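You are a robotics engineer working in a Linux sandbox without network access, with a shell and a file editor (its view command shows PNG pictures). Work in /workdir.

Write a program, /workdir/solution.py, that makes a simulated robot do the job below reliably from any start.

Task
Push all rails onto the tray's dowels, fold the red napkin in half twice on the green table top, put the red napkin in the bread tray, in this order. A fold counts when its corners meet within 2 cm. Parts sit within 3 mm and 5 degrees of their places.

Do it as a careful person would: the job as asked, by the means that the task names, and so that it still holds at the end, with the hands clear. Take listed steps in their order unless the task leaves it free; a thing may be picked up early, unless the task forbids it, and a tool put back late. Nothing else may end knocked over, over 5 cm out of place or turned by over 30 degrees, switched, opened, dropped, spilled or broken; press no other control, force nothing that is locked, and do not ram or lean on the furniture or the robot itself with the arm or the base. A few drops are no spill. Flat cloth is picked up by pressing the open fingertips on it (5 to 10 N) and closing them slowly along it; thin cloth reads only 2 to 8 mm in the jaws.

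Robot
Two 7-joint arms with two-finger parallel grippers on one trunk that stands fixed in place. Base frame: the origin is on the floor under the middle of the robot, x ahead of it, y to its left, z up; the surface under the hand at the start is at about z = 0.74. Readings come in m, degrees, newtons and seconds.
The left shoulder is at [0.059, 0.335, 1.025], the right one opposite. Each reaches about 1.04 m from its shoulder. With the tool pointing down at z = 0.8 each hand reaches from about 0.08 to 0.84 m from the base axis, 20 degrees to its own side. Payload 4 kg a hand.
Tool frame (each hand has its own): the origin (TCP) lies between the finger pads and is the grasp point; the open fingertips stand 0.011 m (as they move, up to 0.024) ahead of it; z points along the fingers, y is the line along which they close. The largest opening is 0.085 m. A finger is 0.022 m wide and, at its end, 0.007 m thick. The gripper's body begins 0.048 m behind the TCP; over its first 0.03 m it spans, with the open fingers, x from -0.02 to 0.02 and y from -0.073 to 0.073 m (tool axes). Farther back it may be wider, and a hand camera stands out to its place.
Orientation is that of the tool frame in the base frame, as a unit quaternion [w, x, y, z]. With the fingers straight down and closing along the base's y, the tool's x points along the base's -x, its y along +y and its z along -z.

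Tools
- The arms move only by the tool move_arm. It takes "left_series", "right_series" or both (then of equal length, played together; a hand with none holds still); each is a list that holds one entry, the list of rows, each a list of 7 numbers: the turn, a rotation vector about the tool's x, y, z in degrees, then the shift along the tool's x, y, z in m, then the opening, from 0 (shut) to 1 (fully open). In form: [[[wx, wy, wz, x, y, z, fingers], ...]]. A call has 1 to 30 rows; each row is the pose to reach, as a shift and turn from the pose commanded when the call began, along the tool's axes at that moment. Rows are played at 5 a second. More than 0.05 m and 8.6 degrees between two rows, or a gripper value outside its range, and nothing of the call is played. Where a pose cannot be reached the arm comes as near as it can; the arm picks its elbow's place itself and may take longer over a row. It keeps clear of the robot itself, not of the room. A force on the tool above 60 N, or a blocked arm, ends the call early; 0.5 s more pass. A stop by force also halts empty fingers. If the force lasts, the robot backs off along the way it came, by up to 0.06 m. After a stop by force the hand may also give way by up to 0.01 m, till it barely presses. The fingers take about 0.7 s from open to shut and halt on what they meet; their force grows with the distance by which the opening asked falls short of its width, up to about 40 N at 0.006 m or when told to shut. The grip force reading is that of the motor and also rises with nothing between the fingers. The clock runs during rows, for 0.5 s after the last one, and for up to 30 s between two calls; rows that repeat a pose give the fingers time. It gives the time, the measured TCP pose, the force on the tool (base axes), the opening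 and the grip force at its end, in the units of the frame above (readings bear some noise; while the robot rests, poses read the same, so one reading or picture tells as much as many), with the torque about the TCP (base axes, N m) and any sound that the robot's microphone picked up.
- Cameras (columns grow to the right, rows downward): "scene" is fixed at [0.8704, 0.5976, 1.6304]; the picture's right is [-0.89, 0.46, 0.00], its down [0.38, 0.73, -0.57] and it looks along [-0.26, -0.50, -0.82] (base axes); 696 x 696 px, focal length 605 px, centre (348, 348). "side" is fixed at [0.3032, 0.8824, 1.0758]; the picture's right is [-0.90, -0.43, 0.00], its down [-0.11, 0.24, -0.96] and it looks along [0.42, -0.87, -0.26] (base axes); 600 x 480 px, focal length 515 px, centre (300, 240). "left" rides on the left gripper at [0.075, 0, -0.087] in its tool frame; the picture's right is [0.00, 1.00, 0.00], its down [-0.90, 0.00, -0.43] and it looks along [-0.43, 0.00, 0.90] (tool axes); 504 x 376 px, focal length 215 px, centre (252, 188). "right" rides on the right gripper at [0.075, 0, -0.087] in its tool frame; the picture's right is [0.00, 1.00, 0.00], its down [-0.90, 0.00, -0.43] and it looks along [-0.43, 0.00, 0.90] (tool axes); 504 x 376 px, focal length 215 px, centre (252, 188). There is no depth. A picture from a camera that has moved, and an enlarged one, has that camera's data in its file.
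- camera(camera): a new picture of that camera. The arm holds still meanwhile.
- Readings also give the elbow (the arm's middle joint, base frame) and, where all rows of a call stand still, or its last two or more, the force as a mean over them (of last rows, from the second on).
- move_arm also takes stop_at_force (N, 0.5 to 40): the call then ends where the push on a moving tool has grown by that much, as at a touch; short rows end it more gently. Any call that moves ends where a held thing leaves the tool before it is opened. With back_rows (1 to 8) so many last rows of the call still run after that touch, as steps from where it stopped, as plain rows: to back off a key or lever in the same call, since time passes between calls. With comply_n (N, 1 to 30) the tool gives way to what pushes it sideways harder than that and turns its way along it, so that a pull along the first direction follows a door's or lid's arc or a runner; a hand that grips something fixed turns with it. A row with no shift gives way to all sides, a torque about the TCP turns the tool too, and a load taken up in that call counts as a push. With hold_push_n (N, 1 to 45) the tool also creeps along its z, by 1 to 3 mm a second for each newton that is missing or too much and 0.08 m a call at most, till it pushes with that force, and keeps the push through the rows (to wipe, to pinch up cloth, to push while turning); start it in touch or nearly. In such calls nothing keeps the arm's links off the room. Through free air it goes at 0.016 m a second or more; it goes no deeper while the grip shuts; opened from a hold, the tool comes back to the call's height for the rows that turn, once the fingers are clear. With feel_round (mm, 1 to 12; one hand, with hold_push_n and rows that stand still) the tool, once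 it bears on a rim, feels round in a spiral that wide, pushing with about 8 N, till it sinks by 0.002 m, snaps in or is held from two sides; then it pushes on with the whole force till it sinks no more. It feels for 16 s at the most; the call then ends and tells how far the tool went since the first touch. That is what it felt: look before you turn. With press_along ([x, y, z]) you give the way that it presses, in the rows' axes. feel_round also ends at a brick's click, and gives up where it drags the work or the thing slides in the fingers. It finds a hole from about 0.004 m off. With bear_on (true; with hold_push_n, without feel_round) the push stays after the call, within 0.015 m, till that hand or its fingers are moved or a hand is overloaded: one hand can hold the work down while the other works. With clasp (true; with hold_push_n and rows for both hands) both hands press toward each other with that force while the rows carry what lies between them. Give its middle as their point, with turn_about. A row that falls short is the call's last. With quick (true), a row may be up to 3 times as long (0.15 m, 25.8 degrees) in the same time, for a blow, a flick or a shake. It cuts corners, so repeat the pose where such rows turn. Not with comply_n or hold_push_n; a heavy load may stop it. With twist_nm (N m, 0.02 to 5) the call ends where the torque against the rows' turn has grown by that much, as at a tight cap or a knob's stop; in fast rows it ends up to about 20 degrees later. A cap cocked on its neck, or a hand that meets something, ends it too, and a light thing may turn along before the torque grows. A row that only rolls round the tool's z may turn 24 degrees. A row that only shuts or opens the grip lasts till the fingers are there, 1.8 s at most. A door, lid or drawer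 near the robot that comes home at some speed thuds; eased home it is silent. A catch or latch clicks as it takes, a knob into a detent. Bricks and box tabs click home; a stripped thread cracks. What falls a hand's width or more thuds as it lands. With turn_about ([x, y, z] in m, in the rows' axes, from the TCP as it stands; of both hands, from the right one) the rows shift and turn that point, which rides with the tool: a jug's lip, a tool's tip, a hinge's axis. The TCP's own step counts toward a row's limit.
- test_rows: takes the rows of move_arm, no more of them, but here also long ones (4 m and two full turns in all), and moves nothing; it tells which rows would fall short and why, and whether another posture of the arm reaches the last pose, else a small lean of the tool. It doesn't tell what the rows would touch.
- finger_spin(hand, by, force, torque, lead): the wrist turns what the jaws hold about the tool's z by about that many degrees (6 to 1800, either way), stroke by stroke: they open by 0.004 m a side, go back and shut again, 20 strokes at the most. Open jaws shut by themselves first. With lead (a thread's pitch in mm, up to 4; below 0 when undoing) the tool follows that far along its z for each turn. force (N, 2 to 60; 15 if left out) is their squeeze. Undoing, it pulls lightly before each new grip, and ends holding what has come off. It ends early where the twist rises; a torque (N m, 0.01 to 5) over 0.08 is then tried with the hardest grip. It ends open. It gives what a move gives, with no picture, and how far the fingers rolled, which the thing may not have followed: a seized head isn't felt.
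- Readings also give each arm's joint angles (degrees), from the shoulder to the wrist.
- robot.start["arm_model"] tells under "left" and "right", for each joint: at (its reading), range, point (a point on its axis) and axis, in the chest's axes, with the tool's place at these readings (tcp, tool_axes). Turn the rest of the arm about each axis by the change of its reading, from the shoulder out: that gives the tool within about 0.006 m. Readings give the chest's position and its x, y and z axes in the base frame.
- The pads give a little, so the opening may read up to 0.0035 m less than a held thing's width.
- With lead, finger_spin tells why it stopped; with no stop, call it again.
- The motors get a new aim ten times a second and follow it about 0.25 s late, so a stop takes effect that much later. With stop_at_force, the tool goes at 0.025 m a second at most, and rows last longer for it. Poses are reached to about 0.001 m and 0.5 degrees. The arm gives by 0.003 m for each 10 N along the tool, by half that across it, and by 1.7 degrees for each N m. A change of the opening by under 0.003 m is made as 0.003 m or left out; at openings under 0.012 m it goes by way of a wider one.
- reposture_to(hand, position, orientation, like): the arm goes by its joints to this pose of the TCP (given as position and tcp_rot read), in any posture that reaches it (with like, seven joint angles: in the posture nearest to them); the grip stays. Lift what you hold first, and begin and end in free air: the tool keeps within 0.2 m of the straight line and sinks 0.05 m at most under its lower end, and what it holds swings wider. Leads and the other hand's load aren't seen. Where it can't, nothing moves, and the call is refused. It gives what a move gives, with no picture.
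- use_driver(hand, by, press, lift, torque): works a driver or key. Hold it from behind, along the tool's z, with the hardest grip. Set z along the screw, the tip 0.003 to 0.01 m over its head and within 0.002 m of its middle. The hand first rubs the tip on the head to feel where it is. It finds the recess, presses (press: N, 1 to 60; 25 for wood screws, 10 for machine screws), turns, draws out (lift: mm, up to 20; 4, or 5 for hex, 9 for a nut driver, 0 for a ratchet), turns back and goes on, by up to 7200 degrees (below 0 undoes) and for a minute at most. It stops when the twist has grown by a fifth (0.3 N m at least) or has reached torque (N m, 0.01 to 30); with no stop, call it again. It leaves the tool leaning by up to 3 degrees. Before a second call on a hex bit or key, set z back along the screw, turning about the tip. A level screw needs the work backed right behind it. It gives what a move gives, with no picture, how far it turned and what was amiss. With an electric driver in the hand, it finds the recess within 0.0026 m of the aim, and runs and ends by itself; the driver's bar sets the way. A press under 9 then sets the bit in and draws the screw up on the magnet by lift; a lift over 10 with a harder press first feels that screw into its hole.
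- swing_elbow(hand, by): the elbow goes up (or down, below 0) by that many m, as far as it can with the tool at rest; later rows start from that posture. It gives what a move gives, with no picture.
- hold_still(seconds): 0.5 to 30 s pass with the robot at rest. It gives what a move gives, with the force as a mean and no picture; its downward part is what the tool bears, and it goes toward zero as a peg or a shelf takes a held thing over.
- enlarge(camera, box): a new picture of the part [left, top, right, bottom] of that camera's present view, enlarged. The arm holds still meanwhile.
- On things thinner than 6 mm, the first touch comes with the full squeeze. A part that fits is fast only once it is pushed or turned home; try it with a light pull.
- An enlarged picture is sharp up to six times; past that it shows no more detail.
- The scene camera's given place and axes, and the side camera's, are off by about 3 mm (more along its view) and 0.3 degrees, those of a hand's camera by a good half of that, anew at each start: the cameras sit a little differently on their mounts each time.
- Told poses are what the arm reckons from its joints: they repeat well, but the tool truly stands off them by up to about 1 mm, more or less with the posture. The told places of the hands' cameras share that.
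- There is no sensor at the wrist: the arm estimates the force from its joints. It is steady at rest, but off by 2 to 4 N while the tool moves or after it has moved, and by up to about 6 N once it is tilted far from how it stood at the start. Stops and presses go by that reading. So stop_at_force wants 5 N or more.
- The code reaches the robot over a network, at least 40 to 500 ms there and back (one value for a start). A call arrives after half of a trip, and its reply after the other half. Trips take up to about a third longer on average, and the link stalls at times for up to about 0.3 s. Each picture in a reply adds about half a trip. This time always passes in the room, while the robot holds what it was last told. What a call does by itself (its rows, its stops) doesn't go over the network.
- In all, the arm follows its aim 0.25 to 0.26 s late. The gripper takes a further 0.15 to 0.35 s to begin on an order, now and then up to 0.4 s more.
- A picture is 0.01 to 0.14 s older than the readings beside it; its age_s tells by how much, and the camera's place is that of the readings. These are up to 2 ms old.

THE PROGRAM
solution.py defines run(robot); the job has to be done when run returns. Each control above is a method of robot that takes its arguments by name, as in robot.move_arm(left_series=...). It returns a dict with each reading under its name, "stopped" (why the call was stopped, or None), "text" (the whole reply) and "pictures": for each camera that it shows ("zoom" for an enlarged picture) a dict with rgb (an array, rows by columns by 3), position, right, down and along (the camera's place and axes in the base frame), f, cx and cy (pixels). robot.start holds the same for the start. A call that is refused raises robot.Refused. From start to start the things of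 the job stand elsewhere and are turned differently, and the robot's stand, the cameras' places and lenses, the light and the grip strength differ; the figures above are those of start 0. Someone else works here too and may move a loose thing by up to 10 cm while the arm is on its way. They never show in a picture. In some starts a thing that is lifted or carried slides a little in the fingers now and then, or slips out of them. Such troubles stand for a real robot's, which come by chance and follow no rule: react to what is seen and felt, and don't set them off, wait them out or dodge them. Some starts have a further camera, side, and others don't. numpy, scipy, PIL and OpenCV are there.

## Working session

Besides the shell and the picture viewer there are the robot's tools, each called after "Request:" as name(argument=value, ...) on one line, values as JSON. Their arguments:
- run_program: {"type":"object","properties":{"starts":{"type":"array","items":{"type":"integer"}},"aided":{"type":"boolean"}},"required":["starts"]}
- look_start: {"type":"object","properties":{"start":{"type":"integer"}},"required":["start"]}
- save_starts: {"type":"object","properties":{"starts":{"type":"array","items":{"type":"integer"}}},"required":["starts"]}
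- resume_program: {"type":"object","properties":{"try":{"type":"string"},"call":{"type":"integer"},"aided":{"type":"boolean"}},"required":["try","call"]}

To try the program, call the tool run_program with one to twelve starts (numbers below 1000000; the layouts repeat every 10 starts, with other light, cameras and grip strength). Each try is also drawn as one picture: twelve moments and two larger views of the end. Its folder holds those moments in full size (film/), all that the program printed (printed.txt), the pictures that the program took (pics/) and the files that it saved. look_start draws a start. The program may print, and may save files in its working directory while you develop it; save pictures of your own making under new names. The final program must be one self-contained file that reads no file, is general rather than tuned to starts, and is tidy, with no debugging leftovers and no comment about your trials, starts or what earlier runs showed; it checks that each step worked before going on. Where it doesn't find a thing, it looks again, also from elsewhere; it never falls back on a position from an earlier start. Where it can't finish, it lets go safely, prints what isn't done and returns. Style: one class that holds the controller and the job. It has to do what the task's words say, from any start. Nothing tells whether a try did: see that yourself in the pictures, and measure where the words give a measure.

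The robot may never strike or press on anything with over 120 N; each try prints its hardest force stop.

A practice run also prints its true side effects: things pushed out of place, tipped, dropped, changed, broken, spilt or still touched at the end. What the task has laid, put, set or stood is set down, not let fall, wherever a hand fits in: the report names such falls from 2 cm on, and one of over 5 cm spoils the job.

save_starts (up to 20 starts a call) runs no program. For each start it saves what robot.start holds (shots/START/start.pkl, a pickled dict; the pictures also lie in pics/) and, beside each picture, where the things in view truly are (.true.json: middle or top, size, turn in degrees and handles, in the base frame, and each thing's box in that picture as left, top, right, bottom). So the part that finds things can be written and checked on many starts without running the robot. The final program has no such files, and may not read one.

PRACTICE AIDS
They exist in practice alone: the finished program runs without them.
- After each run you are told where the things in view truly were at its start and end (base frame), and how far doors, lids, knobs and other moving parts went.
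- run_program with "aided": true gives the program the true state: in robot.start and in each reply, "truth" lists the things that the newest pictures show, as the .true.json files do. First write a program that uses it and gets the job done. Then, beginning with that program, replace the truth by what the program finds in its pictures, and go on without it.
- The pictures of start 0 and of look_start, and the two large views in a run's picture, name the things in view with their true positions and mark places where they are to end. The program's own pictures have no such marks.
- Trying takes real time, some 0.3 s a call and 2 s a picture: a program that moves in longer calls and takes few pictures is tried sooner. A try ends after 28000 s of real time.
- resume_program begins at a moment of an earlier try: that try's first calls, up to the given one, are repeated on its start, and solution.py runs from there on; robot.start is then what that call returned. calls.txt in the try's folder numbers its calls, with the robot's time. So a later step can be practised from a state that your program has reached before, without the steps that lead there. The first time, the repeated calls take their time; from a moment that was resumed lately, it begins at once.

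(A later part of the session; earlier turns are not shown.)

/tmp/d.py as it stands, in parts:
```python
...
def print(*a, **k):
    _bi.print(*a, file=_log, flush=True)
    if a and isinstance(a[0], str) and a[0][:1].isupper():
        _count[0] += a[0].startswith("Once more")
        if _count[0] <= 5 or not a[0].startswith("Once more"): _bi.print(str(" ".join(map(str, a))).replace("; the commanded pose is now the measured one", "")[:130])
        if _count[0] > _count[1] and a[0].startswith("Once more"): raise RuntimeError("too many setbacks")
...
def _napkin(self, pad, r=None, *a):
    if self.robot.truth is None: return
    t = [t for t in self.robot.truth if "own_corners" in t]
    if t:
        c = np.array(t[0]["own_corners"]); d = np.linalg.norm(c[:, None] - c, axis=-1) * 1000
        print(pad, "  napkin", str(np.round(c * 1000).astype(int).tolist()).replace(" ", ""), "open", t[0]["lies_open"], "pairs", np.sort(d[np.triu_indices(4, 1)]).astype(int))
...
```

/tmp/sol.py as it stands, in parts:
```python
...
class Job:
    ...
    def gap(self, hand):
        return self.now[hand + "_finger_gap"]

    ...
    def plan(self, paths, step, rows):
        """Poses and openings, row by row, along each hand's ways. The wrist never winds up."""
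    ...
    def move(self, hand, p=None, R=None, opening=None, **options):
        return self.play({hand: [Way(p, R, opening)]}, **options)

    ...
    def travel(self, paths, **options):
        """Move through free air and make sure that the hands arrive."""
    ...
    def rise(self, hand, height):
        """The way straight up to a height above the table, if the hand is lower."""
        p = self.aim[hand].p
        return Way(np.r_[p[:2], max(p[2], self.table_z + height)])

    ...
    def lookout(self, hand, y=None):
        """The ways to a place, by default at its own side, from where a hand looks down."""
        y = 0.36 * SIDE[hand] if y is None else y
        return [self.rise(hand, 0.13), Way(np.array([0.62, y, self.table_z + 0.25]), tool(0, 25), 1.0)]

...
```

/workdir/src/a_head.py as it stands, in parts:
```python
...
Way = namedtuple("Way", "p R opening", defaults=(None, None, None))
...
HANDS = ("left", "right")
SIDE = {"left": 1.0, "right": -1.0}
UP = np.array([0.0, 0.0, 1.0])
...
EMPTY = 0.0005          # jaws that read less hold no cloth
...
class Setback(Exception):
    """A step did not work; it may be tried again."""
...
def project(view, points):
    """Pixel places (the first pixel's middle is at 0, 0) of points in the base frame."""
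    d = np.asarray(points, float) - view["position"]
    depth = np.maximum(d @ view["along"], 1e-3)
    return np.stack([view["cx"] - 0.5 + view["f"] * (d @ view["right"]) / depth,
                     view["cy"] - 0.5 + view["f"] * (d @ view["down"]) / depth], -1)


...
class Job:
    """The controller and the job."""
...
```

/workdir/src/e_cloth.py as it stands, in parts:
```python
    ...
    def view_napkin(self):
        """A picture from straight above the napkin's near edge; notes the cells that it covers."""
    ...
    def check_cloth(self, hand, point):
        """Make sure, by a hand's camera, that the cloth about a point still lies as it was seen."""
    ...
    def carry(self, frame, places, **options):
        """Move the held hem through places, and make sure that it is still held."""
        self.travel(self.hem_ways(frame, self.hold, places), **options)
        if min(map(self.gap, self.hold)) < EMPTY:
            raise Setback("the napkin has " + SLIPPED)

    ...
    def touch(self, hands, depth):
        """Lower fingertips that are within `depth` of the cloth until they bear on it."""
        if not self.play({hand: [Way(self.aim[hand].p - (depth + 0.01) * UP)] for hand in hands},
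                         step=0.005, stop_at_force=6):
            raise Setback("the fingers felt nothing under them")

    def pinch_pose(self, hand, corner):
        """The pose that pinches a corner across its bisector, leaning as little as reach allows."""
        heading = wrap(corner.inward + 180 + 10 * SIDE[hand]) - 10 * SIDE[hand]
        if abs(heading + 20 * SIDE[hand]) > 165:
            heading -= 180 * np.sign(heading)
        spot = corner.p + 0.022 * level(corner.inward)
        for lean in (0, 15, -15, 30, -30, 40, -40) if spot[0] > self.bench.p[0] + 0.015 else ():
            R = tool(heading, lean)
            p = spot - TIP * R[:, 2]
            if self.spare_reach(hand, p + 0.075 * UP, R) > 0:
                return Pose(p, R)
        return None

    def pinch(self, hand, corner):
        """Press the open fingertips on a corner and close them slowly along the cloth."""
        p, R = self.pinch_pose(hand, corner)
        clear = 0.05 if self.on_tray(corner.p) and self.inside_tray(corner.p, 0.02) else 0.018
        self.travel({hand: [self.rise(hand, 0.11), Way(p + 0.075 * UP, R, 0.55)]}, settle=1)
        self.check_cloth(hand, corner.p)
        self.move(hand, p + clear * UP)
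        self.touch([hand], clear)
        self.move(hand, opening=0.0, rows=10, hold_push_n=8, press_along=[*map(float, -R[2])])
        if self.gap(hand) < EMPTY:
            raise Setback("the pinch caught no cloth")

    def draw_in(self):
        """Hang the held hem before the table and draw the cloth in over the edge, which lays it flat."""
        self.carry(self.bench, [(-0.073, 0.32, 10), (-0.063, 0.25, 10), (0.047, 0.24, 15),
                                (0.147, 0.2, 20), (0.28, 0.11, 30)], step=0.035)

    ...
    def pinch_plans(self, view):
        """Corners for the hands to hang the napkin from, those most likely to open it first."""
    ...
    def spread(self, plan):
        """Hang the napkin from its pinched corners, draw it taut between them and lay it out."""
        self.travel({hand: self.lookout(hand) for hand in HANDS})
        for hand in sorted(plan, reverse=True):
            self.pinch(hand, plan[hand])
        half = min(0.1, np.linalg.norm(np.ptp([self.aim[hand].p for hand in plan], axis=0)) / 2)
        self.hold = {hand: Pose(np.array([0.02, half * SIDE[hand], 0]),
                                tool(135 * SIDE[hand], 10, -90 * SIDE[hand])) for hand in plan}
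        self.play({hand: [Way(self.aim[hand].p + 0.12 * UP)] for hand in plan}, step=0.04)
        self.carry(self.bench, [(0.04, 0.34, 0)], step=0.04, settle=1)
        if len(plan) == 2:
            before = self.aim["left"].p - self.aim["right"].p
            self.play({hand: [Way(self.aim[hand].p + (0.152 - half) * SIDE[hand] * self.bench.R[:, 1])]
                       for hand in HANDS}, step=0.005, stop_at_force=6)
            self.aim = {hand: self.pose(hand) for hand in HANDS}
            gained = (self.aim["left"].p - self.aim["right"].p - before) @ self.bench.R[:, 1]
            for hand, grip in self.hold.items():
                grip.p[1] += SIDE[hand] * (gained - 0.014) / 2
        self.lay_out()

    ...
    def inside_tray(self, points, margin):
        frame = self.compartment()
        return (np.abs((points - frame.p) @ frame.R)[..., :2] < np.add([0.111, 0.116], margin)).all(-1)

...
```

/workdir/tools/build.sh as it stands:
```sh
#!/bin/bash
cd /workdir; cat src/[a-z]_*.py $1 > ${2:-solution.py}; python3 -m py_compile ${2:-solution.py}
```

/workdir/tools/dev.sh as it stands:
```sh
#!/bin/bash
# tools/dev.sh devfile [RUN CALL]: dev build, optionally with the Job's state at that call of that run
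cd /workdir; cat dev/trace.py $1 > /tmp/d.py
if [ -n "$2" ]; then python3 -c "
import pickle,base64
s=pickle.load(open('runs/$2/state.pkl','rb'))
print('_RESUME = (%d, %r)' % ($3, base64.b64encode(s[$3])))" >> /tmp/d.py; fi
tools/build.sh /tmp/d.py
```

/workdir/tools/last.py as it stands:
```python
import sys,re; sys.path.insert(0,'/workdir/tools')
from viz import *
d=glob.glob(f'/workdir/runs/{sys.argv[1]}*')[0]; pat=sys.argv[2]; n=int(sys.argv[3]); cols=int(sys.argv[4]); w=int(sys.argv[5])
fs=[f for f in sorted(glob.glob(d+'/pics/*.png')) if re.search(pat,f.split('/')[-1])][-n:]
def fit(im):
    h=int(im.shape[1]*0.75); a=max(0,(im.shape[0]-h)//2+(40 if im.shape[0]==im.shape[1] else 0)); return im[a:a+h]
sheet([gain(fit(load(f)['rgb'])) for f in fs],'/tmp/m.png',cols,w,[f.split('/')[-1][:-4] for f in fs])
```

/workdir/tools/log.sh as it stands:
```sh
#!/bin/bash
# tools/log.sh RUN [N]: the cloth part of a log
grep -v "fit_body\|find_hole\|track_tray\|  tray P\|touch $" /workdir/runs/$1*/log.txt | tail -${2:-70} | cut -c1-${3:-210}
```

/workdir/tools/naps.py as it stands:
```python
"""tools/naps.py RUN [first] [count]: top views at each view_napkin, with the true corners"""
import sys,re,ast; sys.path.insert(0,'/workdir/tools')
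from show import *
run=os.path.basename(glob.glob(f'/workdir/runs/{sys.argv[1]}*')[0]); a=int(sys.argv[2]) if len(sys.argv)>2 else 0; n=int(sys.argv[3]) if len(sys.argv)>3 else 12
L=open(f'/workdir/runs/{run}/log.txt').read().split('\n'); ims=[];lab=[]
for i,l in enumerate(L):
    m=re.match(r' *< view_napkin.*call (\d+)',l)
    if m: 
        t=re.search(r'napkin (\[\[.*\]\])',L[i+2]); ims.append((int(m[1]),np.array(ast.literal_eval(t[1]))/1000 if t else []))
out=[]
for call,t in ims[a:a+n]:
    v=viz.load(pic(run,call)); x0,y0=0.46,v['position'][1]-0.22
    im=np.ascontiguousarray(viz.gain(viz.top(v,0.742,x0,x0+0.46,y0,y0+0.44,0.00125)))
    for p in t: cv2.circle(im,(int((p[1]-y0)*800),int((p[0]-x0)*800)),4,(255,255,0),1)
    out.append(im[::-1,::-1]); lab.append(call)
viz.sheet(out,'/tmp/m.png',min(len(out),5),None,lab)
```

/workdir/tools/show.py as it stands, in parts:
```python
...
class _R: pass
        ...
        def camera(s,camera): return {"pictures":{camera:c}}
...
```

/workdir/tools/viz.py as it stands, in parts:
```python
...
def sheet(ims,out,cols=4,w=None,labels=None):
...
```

```bash
cd /workdir; sed -n '/measure_bench/,$p' runs/041_start24/log.txt | grep -v "fit_body\|find_hole\|track_tray\|  tray P\|touch $" | head -60| cut -c1-230;  sed -n '/measure_bench/,$p' runs/041_start29/log.txt | grep -v "fit_body\|find_hole\|track_tray\|  tray P\|touch $" | head -60 | cut -c1-230; python3 tools/naps.py 041_start24; cp /tmp/m.png /tmp/m1.png; python3 tools/naps.py 041_start29; python3 -c "
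import sys; sys.path.insert(0,'tools'); import viz; viz.sheet(['/tmp/m1.png','/tmp/m.png'],'/tmp/m.png',1)"
```

```text
< measure_bench = None [call 237 cpu 0.0]
   bench P([0.5001 0.     0.74  ]|[-0.1  0.   0. ])
< view_napkin = view [call 243 cpu 0.3]
   sides [0.2106 0.2392] fill 0.75 folds None
   napkin [[674,-182,741],[724,-252,760],[641,-310,741],[537,-122,742]] open 0.36 pairs [ 88 103 132 149 214 228]
< lies_open = False [call 243 cpu 0.0]
< own_corners = (([ 0.539 -0.122  0.742], -64.3884, 0.8854, 0.8861661)) [call 243 cpu 0.1]
> spread ({left: ([ 0.539 -0.122  0.742], -64.3884, 0.8854, 0.8861661), right: ([ 0.734 -0.224  0.74 ], 146.53693, 0.0000, 0.0000)})  [call 243 t=442]
  > pinch (right, ([ 0.734 -0.224  0.74 ], 146.53693, 0.0000, 0.0000))  [call 244 t=444]
     gaps [0.0852, 0.0084] {}
  > pinch (left, ([ 0.539 -0.122  0.742], -64.3884, 0.8854, 0.8861661))  [call 249 t=457]
     gaps [0.002, 0.0072] {}
  > lay_out ()  [call 258 t=486]
< view_napkin = view [call 265 cpu 0.1]
   sides [0.289  0.2948] fill 0.67 folds None
   napkin [[737,-85,741],[835,-145,746],[622,1,741],[851,171,743]] open 0.51 pairs [115 143 258 280 285 316]
< lies_open = False [call 265 cpu 0.0]
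< own_corners = (([0.625 0.001 0.742], -4.1589, 0.9140, 0.9011241)) [call 265 cpu 0.1]
> spread ({left: ([0.625 0.001 0.742], -4.1589, 0.9140, 0.9011241), right: ([ 0.762 -0.144  0.74 ], 67.79192, 0.0000, 0.0000)})  [call 265 t=507]
  > pinch (right, ([ 0.762 -0.144  0.74 ], 67.79192, 0.0000, 0.0000))  [call 266 t=511]
     gaps [0.0848, 0.0028] {}
  > pinch (left, ([0.625 0.001 0.742], -4.1589, 0.9140, 0.9011241))  [call 271 t=529]
      [273]  ['left hand out of reach, approached as far as the arm can: row 1 (row 1: joint 7 at its end (1 is at the shoulder); short by 0.007 m and 3.0 degrees)']
      [274]  ['left hand out of reach, approached as far as the arm can: row 1 (row 1: joint 7 at its end (1 is at the shoulder); short by 0.006 m and 3.0 degrees)']
      [275]  ['left hand out of reach, approached as far as the arm can: row 1 (row 1: joint 7 at its end (1 is at the shoulder); short by 0.007 m and 3.0 degrees)']
  ! pinch: the left hand does not get to its place [call 275]
! spread: the left hand does not get to its place [call 275]
Once more: the left hand does not get to its place
      [277]  ['left hand out of reach, approached as far as the arm can: row 2 (row 2: joint 7 at its end (1 is at the shoulder); short by 0.013 m and 1.0 degrees)']
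< view_napkin = view [call 280 cpu 0.1]
   sides [0.2836 0.3149] fill 0.67 folds None
   napkin [[739,-87,741],[837,-150,755],[623,-18,741],[871,181,741]] open 0.55 pairs [117 134 251 298 317 333]
< lies_open = False [call 280 cpu 0.0]
< own_corners = (([ 0.626 -0.015  0.742], -5.7788, 0.8974, 0.875094)) [call 280 cpu 0.1]
> spread ({left: ([ 0.626 -0.015  0.742], -5.7788, 0.8974, 0.875094), right: ([ 0.81  -0.168  0.74 ], 70.95242, 0.0000, 0.0000)})  [call 280 t=549]
  > pinch (right, ([ 0.81  -0.168  0.74 ], 70.95242, 0.0000, 0.0000))  [call 281 t=552]
     gaps [0.084, 0.008] {}
  > pinch (left, ([ 0.626 -0.015  0.742], -5.7788, 0.8974, 0.875094))  [call 286 t=566]
     gaps [0.0088, 0.0048] {}
  > lay_out ()  [call 295 t=590]
< view_napkin = view [call 301 cpu 0.1]
   sides [0.2663 0.2718] fill 0.91 folds None
   napkin [[650,-110,742],[852,-100,755],[819,75,759],[600,79,743]] open 0.61 pairs [178 195 202 219 251 309]
< lies_open = False [call 301 cpu 0.0]
< own_corners = (([0.6   0.078 0.742], -32.0578, 0.8213, 0.9000177), ([ 0.652 -0.173  0.742], 57.7814, 0.9236, 0.4578827)) [call 301 cpu 0.1]
> spread ({left: ([0.6   0.078 0.742], -32.0578, 0.8213, 0.9000177), right: ([ 0.652 -0.173  0.742], 57.7814, 0.9236, 0.4578827)})  [call 301 t=605]
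  > pinch (right, ([ 0.652 -0.173  0.742], 57.7814, 0.9236, 0.4578827))  [call 302 t=609]
     gaps [0.0852, 0.0036] {}
  > pinch (left, ([0.6   0.078 0.742], -32.0578, 0.8213, 0.9000177))  [call 307 t=626]
  ! pinch: the napkin is no longer where it was seen [call 309]
! spread: the napkin is no longer where it was seen [call 309]
Once more: the napkin is no longer where it was seen
< view_napkin = view [call 313 cpu 0.1]
   sides [0.2628 0.2663] fill 0.91 folds None
   napkin [[647,-113,742],[845,-108,757],[810,83,743],[598,73,741]] open 0.59 pairs [192 194 198 212 254 306]
< lies_open = False [call 313 cpu 0.0]
< own_corners = () [call 313 cpu 0.1]
Crash e RuntimeError("dev limit on " + name)
                        ^^^^^^^^^^^^^^^^^^^^^^^^^^^^^^^^^^^^^^^^^^
RuntimeError: dev limit on spread
< measure_bench = None [call 224 cpu 0.0]
   bench P([0.501 0.    0.74 ]|[-0.2  0.   0. ])
< view_napkin = view [call 230 cpu 0.3]
   sides [0.2246 0.2478] fill 0.70 folds None
   napkin [[732,-104,741],[778,-134,766],[670,-257,741],[600,-18,741]] open 0.37 pairs [ 60 157 165 165 213 249]
< lies_open = False [call 230 cpu 0.0]
< own_corners = (([ 0.6   -0.023  0.742], -62.5395, 0.9121, 0.84547365)) [call 230 cpu 0.1]
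> spread ({left: ([ 0.6   -0.023  0.742], -62.5395, 0.9121, 0.84547365), right: ([ 0.676 -0.268  0.74 ], 96.632515, 0.0000, 0.0000)})  [call 230 t=329]
  > pinch (right, ([ 0.676 -0.268  0.74 ], 96.632515, 0.0000, 0.0000))  [call 231 t=331]
     gaps [0.0852, 0.0024] {}
  > pinch (left, ([ 0.6   -0.023  0.742], -62.5395, 0.9121, 0.84547365))  [call 236 t=346]
     gaps [0.0024, 0.0024] {}
  > lay_out ()  [call 245 t=368]
< view_napkin = view [call 251 cpu 0.1]
   sides [0.2869 0.3119] fill 0.93 folds None
   napkin [[599,132,741],[678,-125,741],[819,-143,744],[851,145,742]] open 0.8 pairs [142 252 268 289 320 352]
  < own_corners = (([0.599 0.13  0.742], -42.6488, 0.8969, 0.84941405)) [call 251 cpu 0.1]
< lies_open = False [call 251 cpu 0.1]
< own_corners = (([0.599 0.13  0.742], -42.6488, 0.8969, 0.84941405)) [call 251 cpu 0.1]
> spread ({left: ([0.599 0.13  0.742], -42.6488, 0.8969, 0.84941405), right: ([ 0.626 -0.126  0.74 ], 31.969847, 0.0000, 0.0000)})  [call 251 t=382]
  > pinch (right, ([ 0.626 -0.126  0.74 ], 31.969847, 0.0000, 0.0000))  [call 252 t=386]
     gaps [0.0852, 0.0024] {}
  > pinch (left, ([0.599 0.13  0.742], -42.6488, 0.8969, 0.84941405))  [call 257 t=399]
  ! pinch: the napkin is no longer where it was seen [call 259]
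! spread: the napkin is no longer where it was seen [call 259]
Once more: the napkin is no longer where it was seen
< view_napkin = view [call 263 cpu 0.1]
   sides [0.2887 0.3172] fill 0.91 folds None
   napkin [[590,116,741],[673,-126,741],[822,-151,746],[843,143,742]] open 0.8 pairs [151 254 255 294 318 353]
  < own_corners = (([0.59  0.113 0.742], -37.3648, 0.8419, 0.8586203), ([0.872 0.148 0.742], -119.4892, 0.8744, 0.5432176)) [call 263 cpu 0.1]
< lies_open = False [call 263 cpu 0.1]
< own_corners = (([0.59  0.113 0.742], -37.3648, 0.8419, 0.8586203), ([0.872 0.148 0.742], -119.4892, 0.8744, 0.5432176)) [call 263 cpu 0.1]
> spread ({left: ([0.59  0.113 0.742], -37.3648, 0.8419, 0.8586203), right: ([ 0.632 -0.134  0.74 ], 35.735474, 0.0000, 0.0000)})  [call 263 t=412]
  > pinch (right, ([ 0.632 -0.134  0.74 ], 35.735474, 0.0000, 0.0000))  [call 264 t=415]
     gaps [0.0837, 0.0021] {}
  > pinch (left, ([0.59  0.113 0.742], -37.3648, 0.8419, 0.8586203))  [call 269 t=429]
     gaps [0.0081, 0.0021] {}
  > lay_out ()  [call 278 t=447]
< view_napkin = view [call 283 cpu 0.1]
   sides [0.2781 0.3018] fill 0.80 folds None
   napkin [[820,113,755],[836,-157,750],[730,-161,741],[584,102,741]] open 0.65 pairs [106 236 270 288 300 361]
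< lies_open = False [call 283 cpu 0.0]
< own_corners = (([0.588 0.1   0.742], -41.7995, 0.9109, 0.8176642)) [call 283 cpu 0.1]
> spread ({left: ([0.588 0.1   0.742], -41.7995, 0.9109, 0.8176642), right: ([0.864 0.092 0.74 ], -151.88878, 0.0000, 0.0000)})  [call 283 t=460]
  > pinch (right, ([0.864 0.092 0.74 ], -151.88878, 0.0000, 0.0000))  [call 284 t=463]
     gaps [0.0852, 0.0027] {}
  > pinch (left, ([0.588 0.1   0.742], -41.7995, 0.9109, 0.8176642))  [call 289 t=479]
  ! pinch: the napkin is no longer where it was seen [call 291]
! spread: the napkin is no longer where it was seen [call 291]
Once more: the napkin is no longer where it was seen
< view_napkin = view [call 295 cpu 0.1]
   sides [0.2738 0.3075] fill 0.81 folds None
   napkin [[829,113,742],[832,-147,755],[730,-161,741],[590,111,741]] open 0.65 pairs [103 239 260 291 305 354]
< lies_open = False [call 295 cpu 0.0]
< own_corners = (([0.594 0.107 0.742], -37.7966, 0.8405, 0.7160976)) [call 295 cpu 0.1]
Crash e RuntimeError("dev limit on " + name)
                        ^^^^^^^^^^^^^^^^^^^^^^^^^^^^^^^^^^^^^^^^^^
RuntimeError: dev limit on spread

Traceback (most recent call last):
```

View /tmp/m.png

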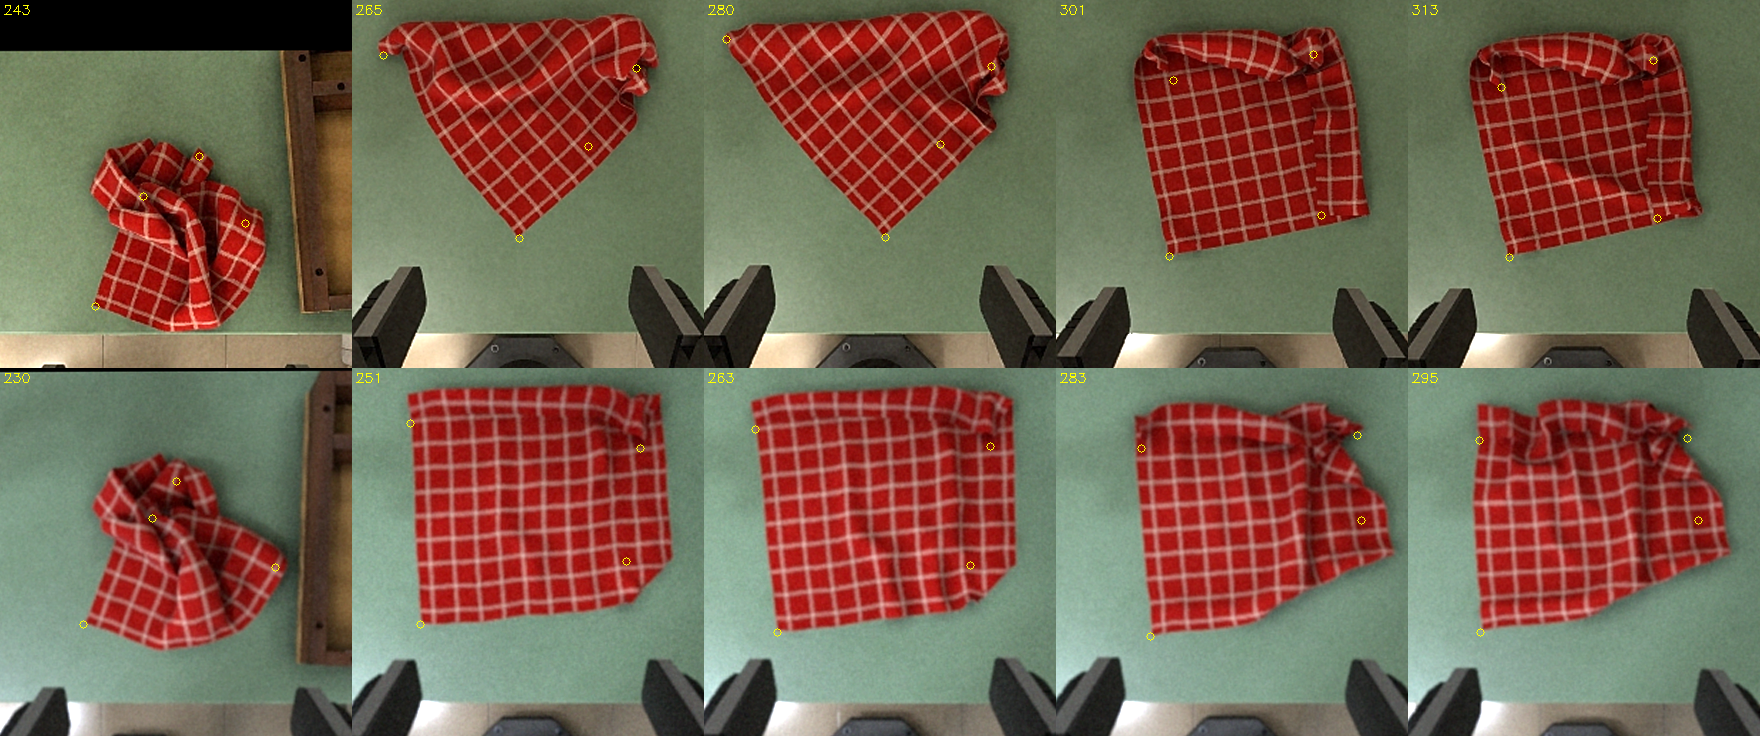

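```bash
cd /workdir && ls runs/041_start29/film runs/041_start24/film | tr '\n' ' '; sed -n '240,252p;274,284p' runs/041_start29/calls.txt | tr '\n' ';'; grep -n "sticks\|left the tool" -B6 runs/041_start24/log.txt | cut -c1-200 | head -50
```

```text
runs/041_start24/film: 00_0s.png 01_21s.png 02_60s.png 03_82s.png 04_128s.png 05_179s.png 06_220s.png 07_310s.png 08_369s.png 09_419s.png 10_580s.png 11_640s.png  runs/041_start29/film: 00_0s.png 01_19s.png 02_50s.png 03_78s.png 04_101s.png 05_130s.png 06_175s.png 07_219s.png 08_269s.png 09_325s.png 10_429s.png 11_494s.png 240 353.4 s move_arm;241 361.4 s move_arm;242 362.5 s move_arm;243 365.0 s move_arm;244 366.0 s move_arm;245 368.3 s move_arm;246 373.0 s move_arm;247 373.9 s move_arm;248 375.2 s move_arm;249 377.9 s move_arm;250 382.5 s move_arm;251 382.6 s camera;252 385.6 s move_arm;274 441.1 s move_arm;275 442.2 s move_arm;276 444.3 s move_arm;277 445.3 s move_arm;278 446.7 s move_arm;279 451.4 s move_arm;280 452.9 s move_arm;281 455.6 s move_arm;282 460.2 s move_arm;283 460.2 s camera;284 463.1 s move_arm;108-  < find_rails = ((short, P([ 0.6852 -0.5603  0.767 ]|[86.  0.  0.]), True)) [call 77 cpu 0.3]
109-     true: [('s', [0.752, -0.565, 0.767], -93.0, 1), ('s', [0.811, 0.026, 0.755], 6.0, 0), ('s', [0.684, -0.563, 0.782], 85.0, 6), ('l', [0.71, 0.189, 0.755], 0.0, 0), ('l', [0.777, 0.321, 0.755],
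110-      [79] row 20 (right hand): touch 
111-  > draw_off_dowel (right)  [call 80 t=159]
112-    < fit_body = (P([ 0.5986 -0.557   0.747 ]|[-2.7  0.   0. ]), [0.     0.0122 0.4179 0.6119]) [call 81 cpu 0.0]
113-    < fit_body = (P([ 0.5975 -0.5582  0.747 ]|[-2.7  0.   0. ]), [0.     0.     0.0746 0.    ]) [call 83 cpu 0.0]
114:  ! draw_off_dowel: the rail sticks on a dowel [call 84]
115:! rescue_rail: the rail sticks on a dowel [call 84]
116:Once more: the rail sticks on a dowel
--
293-  < free_place = P([0.72  0.05  0.755]|[0. 0. 0.]) [call 200 cpu 0.2]
294-  > pick_rail (left, (long, P([0.7775 0.3237 0.755 ]|[2. 0. 0.]), True))  [call 200 t=374]
295-    < fit_body = (P([0.7778 0.3218 0.755 ]|[2. 0. 0.]), [0.7439 0.4634 0.     1.    ]) [call 202 cpu 0.0]
296-    < find_hole = [254.7621 104.9085] [call 202 cpu 0.0]
297-  < pick_rail = P([-0.0171  0.      0.0093]|[  0.  -29.8 179.9]) [call 205 cpu 0.1]
298-  > lay_rail (left, P([-0.0171  0.      0.0093]|[  0.  -29.8 179.9]), P([0.72  0.05  0.755]|[0. 0. 0.]))  [call 205 t=386]
299:      [206] row 11 (left hand): the held thing left the tool 
300:  ! lay_rail: stopped in row 11 (left hand): the held thing left the tool; the commanded pose is now the measured one [call 206]
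301:! fetch_rail: stopped in row 11 (left hand): the held thing left the tool; the commanded pose is now the measured one [call 206]
302:Once more: stopped in row 11 (left hand): the held thing left the tool; the commanded pose is now the measured one
```

View /workdir/runs/041_start29/film.png

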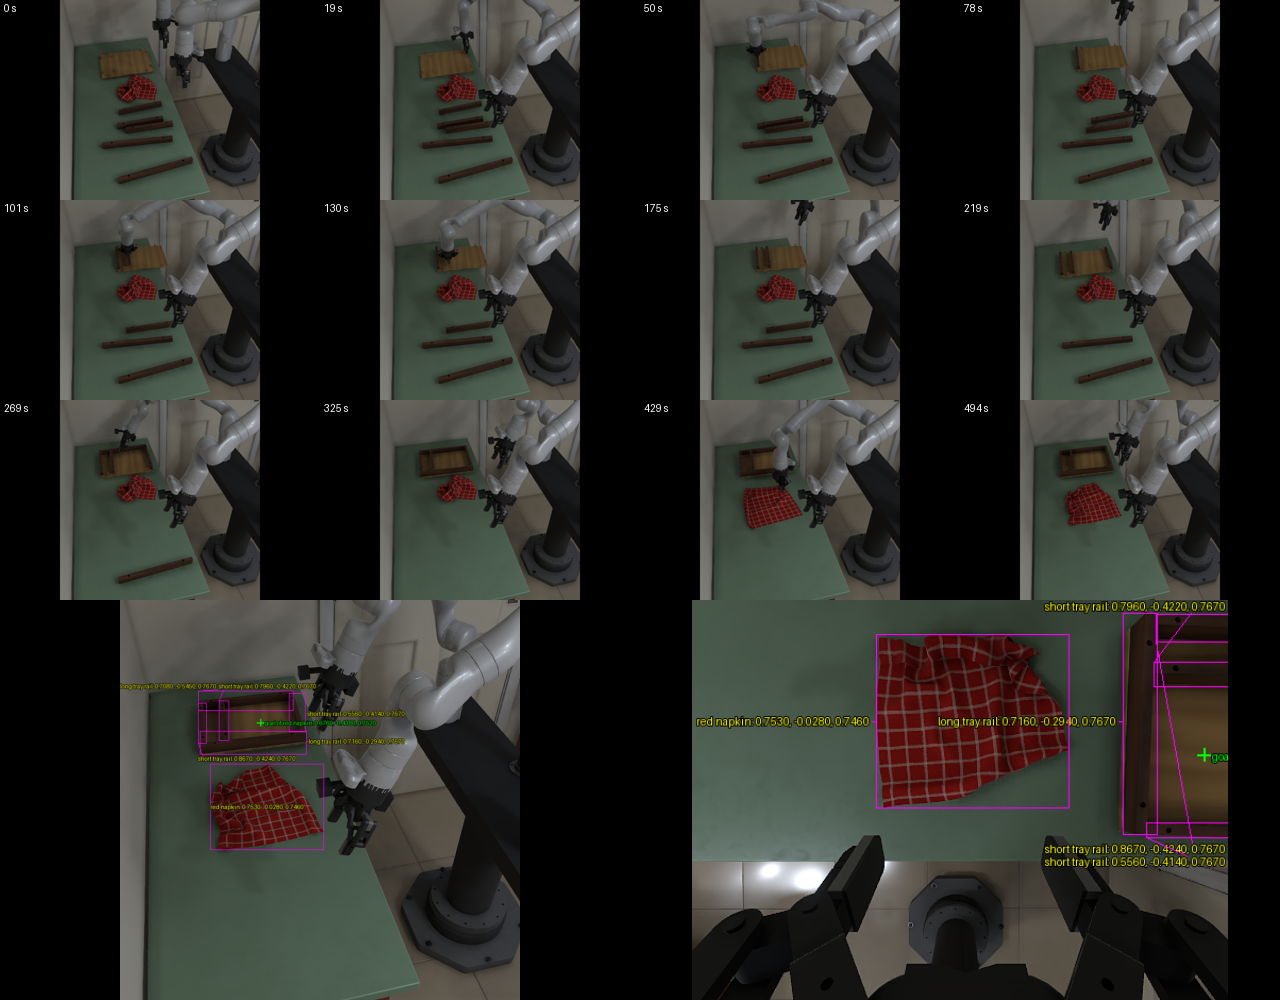

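```bash
cd /workdir
python3 - <<'E'
p='/workdir/src/e_cloth.py'; s=open(p).read()
def rep(a,b):
    global s
    assert s.count(a)==1,a
    s=s.replace(a,b)
def between(a,b,new):
    global s
    i=s.index(a); j=s.index(b,i); s=s[:i]+new+s[j:]
between('    def pinch(self','    def draw_in(','''    def pinch(self, plan):
        """Press the open fingertips on each hand's corner, then close them slowly along the cloth."""
        poses = {hand: self.pinch_pose(hand, corner) for hand, corner in plan.items()}
        self.travel({hand: [self.rise(hand, 0.11), Way(poses[hand].p + 0.075 * UP, poses[hand].R, 0.55)]
                     if hand in plan else self.lookout(hand) for hand in HANDS}, settle=1)
        for hand, corner in plan.items():
            self.check_cloth(hand, corner.p)
            clear = 0.05 if self.inside_tray(corner.p, 0.04) else 0.018
            self.move(hand, poses[hand].p + clear * UP)
            self.touch([hand], clear)
        for hand, (_, R) in poses.items():
            self.move(hand, opening=0.0, rows=10, hold_push_n=8, press_along=[*map(float, -R[2])])
            if self.gap(hand) < EMPTY:
                raise Setback("the pinch caught no cloth")

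''')
rep('''        self.travel({hand: self.lookout(hand) for hand in HANDS})
        for hand in sorted(plan, reverse=True):
            self.pinch(hand, plan[hand])
''','''        self.pinch(plan)
''')
rep("        if abs(heading + 20 * SIDE[hand]) > 165:\n","        if not -185 < heading * SIDE[hand] < 135:\n")
open(p,'w').write(s)
E
cat > dev/x1.py <<'E'
def _zoom(job, cam="scene", at=(0.5, 0.0, 0.92), r=0.3):
    c = _cams.get(cam) or _cams.setdefault(cam, job.robot.camera(camera=cam)["pictures"][cam])
    u = project({k: np.asarray(v) for k, v in c.items()}, np.array(at)); H, W = np.shape(c["rgb"])[:2]
    h = c["f"] * r / np.linalg.norm(np.array(c["position"]) - at)
    job.robot.enlarge(camera=cam, box=[int(max(0, u[0] - h)), int(max(0, u[1] - 0.75 * h)), int(min(W - 1, u[0] + h)), int(min(H - 1, u[1] + 0.75 * h))])
_cams = {}
def _show(job, say):
    _zoom(job); print("  ", say); _napkin(job, "  ")
    try: _zoom(job, "side")
    except job.robot.Refused: pass
def _draw_in(self):
    _show(self, "stretched")
    self.carry(self.bench, [(0.0, 0.4, 0), (-0.11, 0.4, 0)], step=0.035, settle=2); _show(self, "before")
    self.carry(self.bench, [(-0.11, 0.2, 10)], step=0.035, settle=1); _show(self, "lowered")
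    self.carry(self.bench, [(0.047, 0.19, 15)], step=0.035); _show(self, "on edge")
    self.carry(self.bench, [(0.147, 0.17, 20), (0.28, 0.11, 30)], step=0.035); _show(self, "in")
Job.draw_in = _draw_in
def _main(job):
    view = job.view_napkin()
    job.spread(job.pinch_plans(view)[0])
    job.view_napkin()
E
tools/dev.sh dev/x1.py 041_start29 230
```

```text
(no output)
```

Request:
resume_program(try="041_start29", call=230, aided=true)

```text
start 29: the program ran to its end; ended at 389 s after 37 calls; force stops 0; side effects: none; picture: runs/042_start29/film.png
truly, at the start (base frame, m): short tray rail middle [0.71, 0.145, 0.755], turned 0.0 degrees; short tray rail middle [0.691, 0.04, 0.755], turned -176.0 degrees; short tray rail middle [0.672, 0.185, 0.755], turned -2.0 degrees; long tray rail middle [0.744, 0.265, 0.755], turned -6.0 degrees; long tray rail middle [0.692, 0.431, 0.755], turned -175.0 degrees; red napkin middle [0.696, -0.126, 0.754], its own corners [[0.732, -0.104, 0.741], [0.778, -0.134, 0.766], [0.67, -0.257, 0.741], [0.6, -0.018, 0.741]], 37% lying open; green table top top [0.77, -0.08, 0.74], turned -90.0 degrees; bread tray inside top [0.675, -0.415, 0.752], turned -90.0 degrees; bread tray middle [0.71, -0.415, 0.758], turned -90.0 degrees
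truly, at the end (base frame, m): short tray rail middle [0.796, -0.422, 0.767], turned -92.0 degrees; short tray rail middle [0.867, -0.424, 0.767], turned 88.0 degrees; short tray rail middle [0.556, -0.414, 0.767], turned -92.0 degrees; long tray rail middle [0.708, -0.545, 0.767], turned -2.0 degrees; long tray rail middle [0.716, -0.294, 0.767], turned 178.0 degrees; red napkin middle [0.763, 0.0, 0.743], its own corners [[0.618, 0.165, 0.741], [0.609, -0.155, 0.741], [0.836, -0.151, 0.755], [0.827, 0.135, 0.751]], 80% lying open; green table top top [0.77, -0.08, 0.74], turned -90.0 degrees; bread tray inside top [0.676, -0.418, 0.752], turned -92.0 degrees
END call 267 t 388.4
```

```bash
cd /workdir; tools/log.sh 042 100 200;  python3 tools/last.py 042 '(right|zoom)' 11 4 480
```

```text
< view_napkin = view [call 232 cpu 0.1]
   sides [0.2246 0.2493] fill 0.69 folds None
   napkin [[732,-104,741],[778,-134,766],[670,-257,741],[600,-18,741]] open 0.37 pairs [ 60 157 165 165 213 249]
< own_corners = (([ 0.6   -0.023  0.742], -62.6965, 0.9078, 0.83959156)) [call 232 cpu 0.1]
> spread ({left: ([ 0.6   -0.023  0.742], -62.6965, 0.9078, 0.83959156), right: ([ 0.676 -0.268  0.74 ], 98.86537, 0.0000, 0.0000)})  [call 232 t=330]
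  > pinch ({left: ([ 0.6   -0.023  0.742], -62.6965, 0.9078, 0.83959156), right: ([ 0.676 -0.268  0.74 ], 98.86537, 0.0000, 0.0000)})  [call 232 t=330]
     gaps [0.0021, 0.0027] {}
  > lay_out ()  [call 245 t=369]
   stretched
     napkin [[522,136,812],[615,-133,807],[541,-148,1089],[549,140,1092]] open 0.11 pairs [281 284 288 291 397 400]
   before
     napkin [[385,130,869],[485,-123,871],[392,-140,1150],[400,134,1151]] open 0.13 pairs [272 274 282 294 389 389]
   lowered
     napkin [[378,138,673],[472,-126,672],[390,-141,947],[398,136,950]] open 0.12 pairs [277 277 280 287 389 391]
   on edge
     napkin [[497,165,681],[507,-152,682],[547,-143,934],[555,136,938]] open 0.29 pairs [255 265 279 317 388 401]
   in
     napkin [[618,165,741],[609,-155,741],[779,-145,849],[785,132,855]] open 0.63 pairs [201 204 277 320 355 365]
< view_napkin = view [call 267 cpu 0.1]
   sides [0.276  0.3135] fill 0.95 folds None
   napkin [[618,165,741],[609,-155,741],[836,-151,755],[827,135,751]] open 0.8 pairs [211 227 286 320 362 384]
END call 267 t 388.4
```

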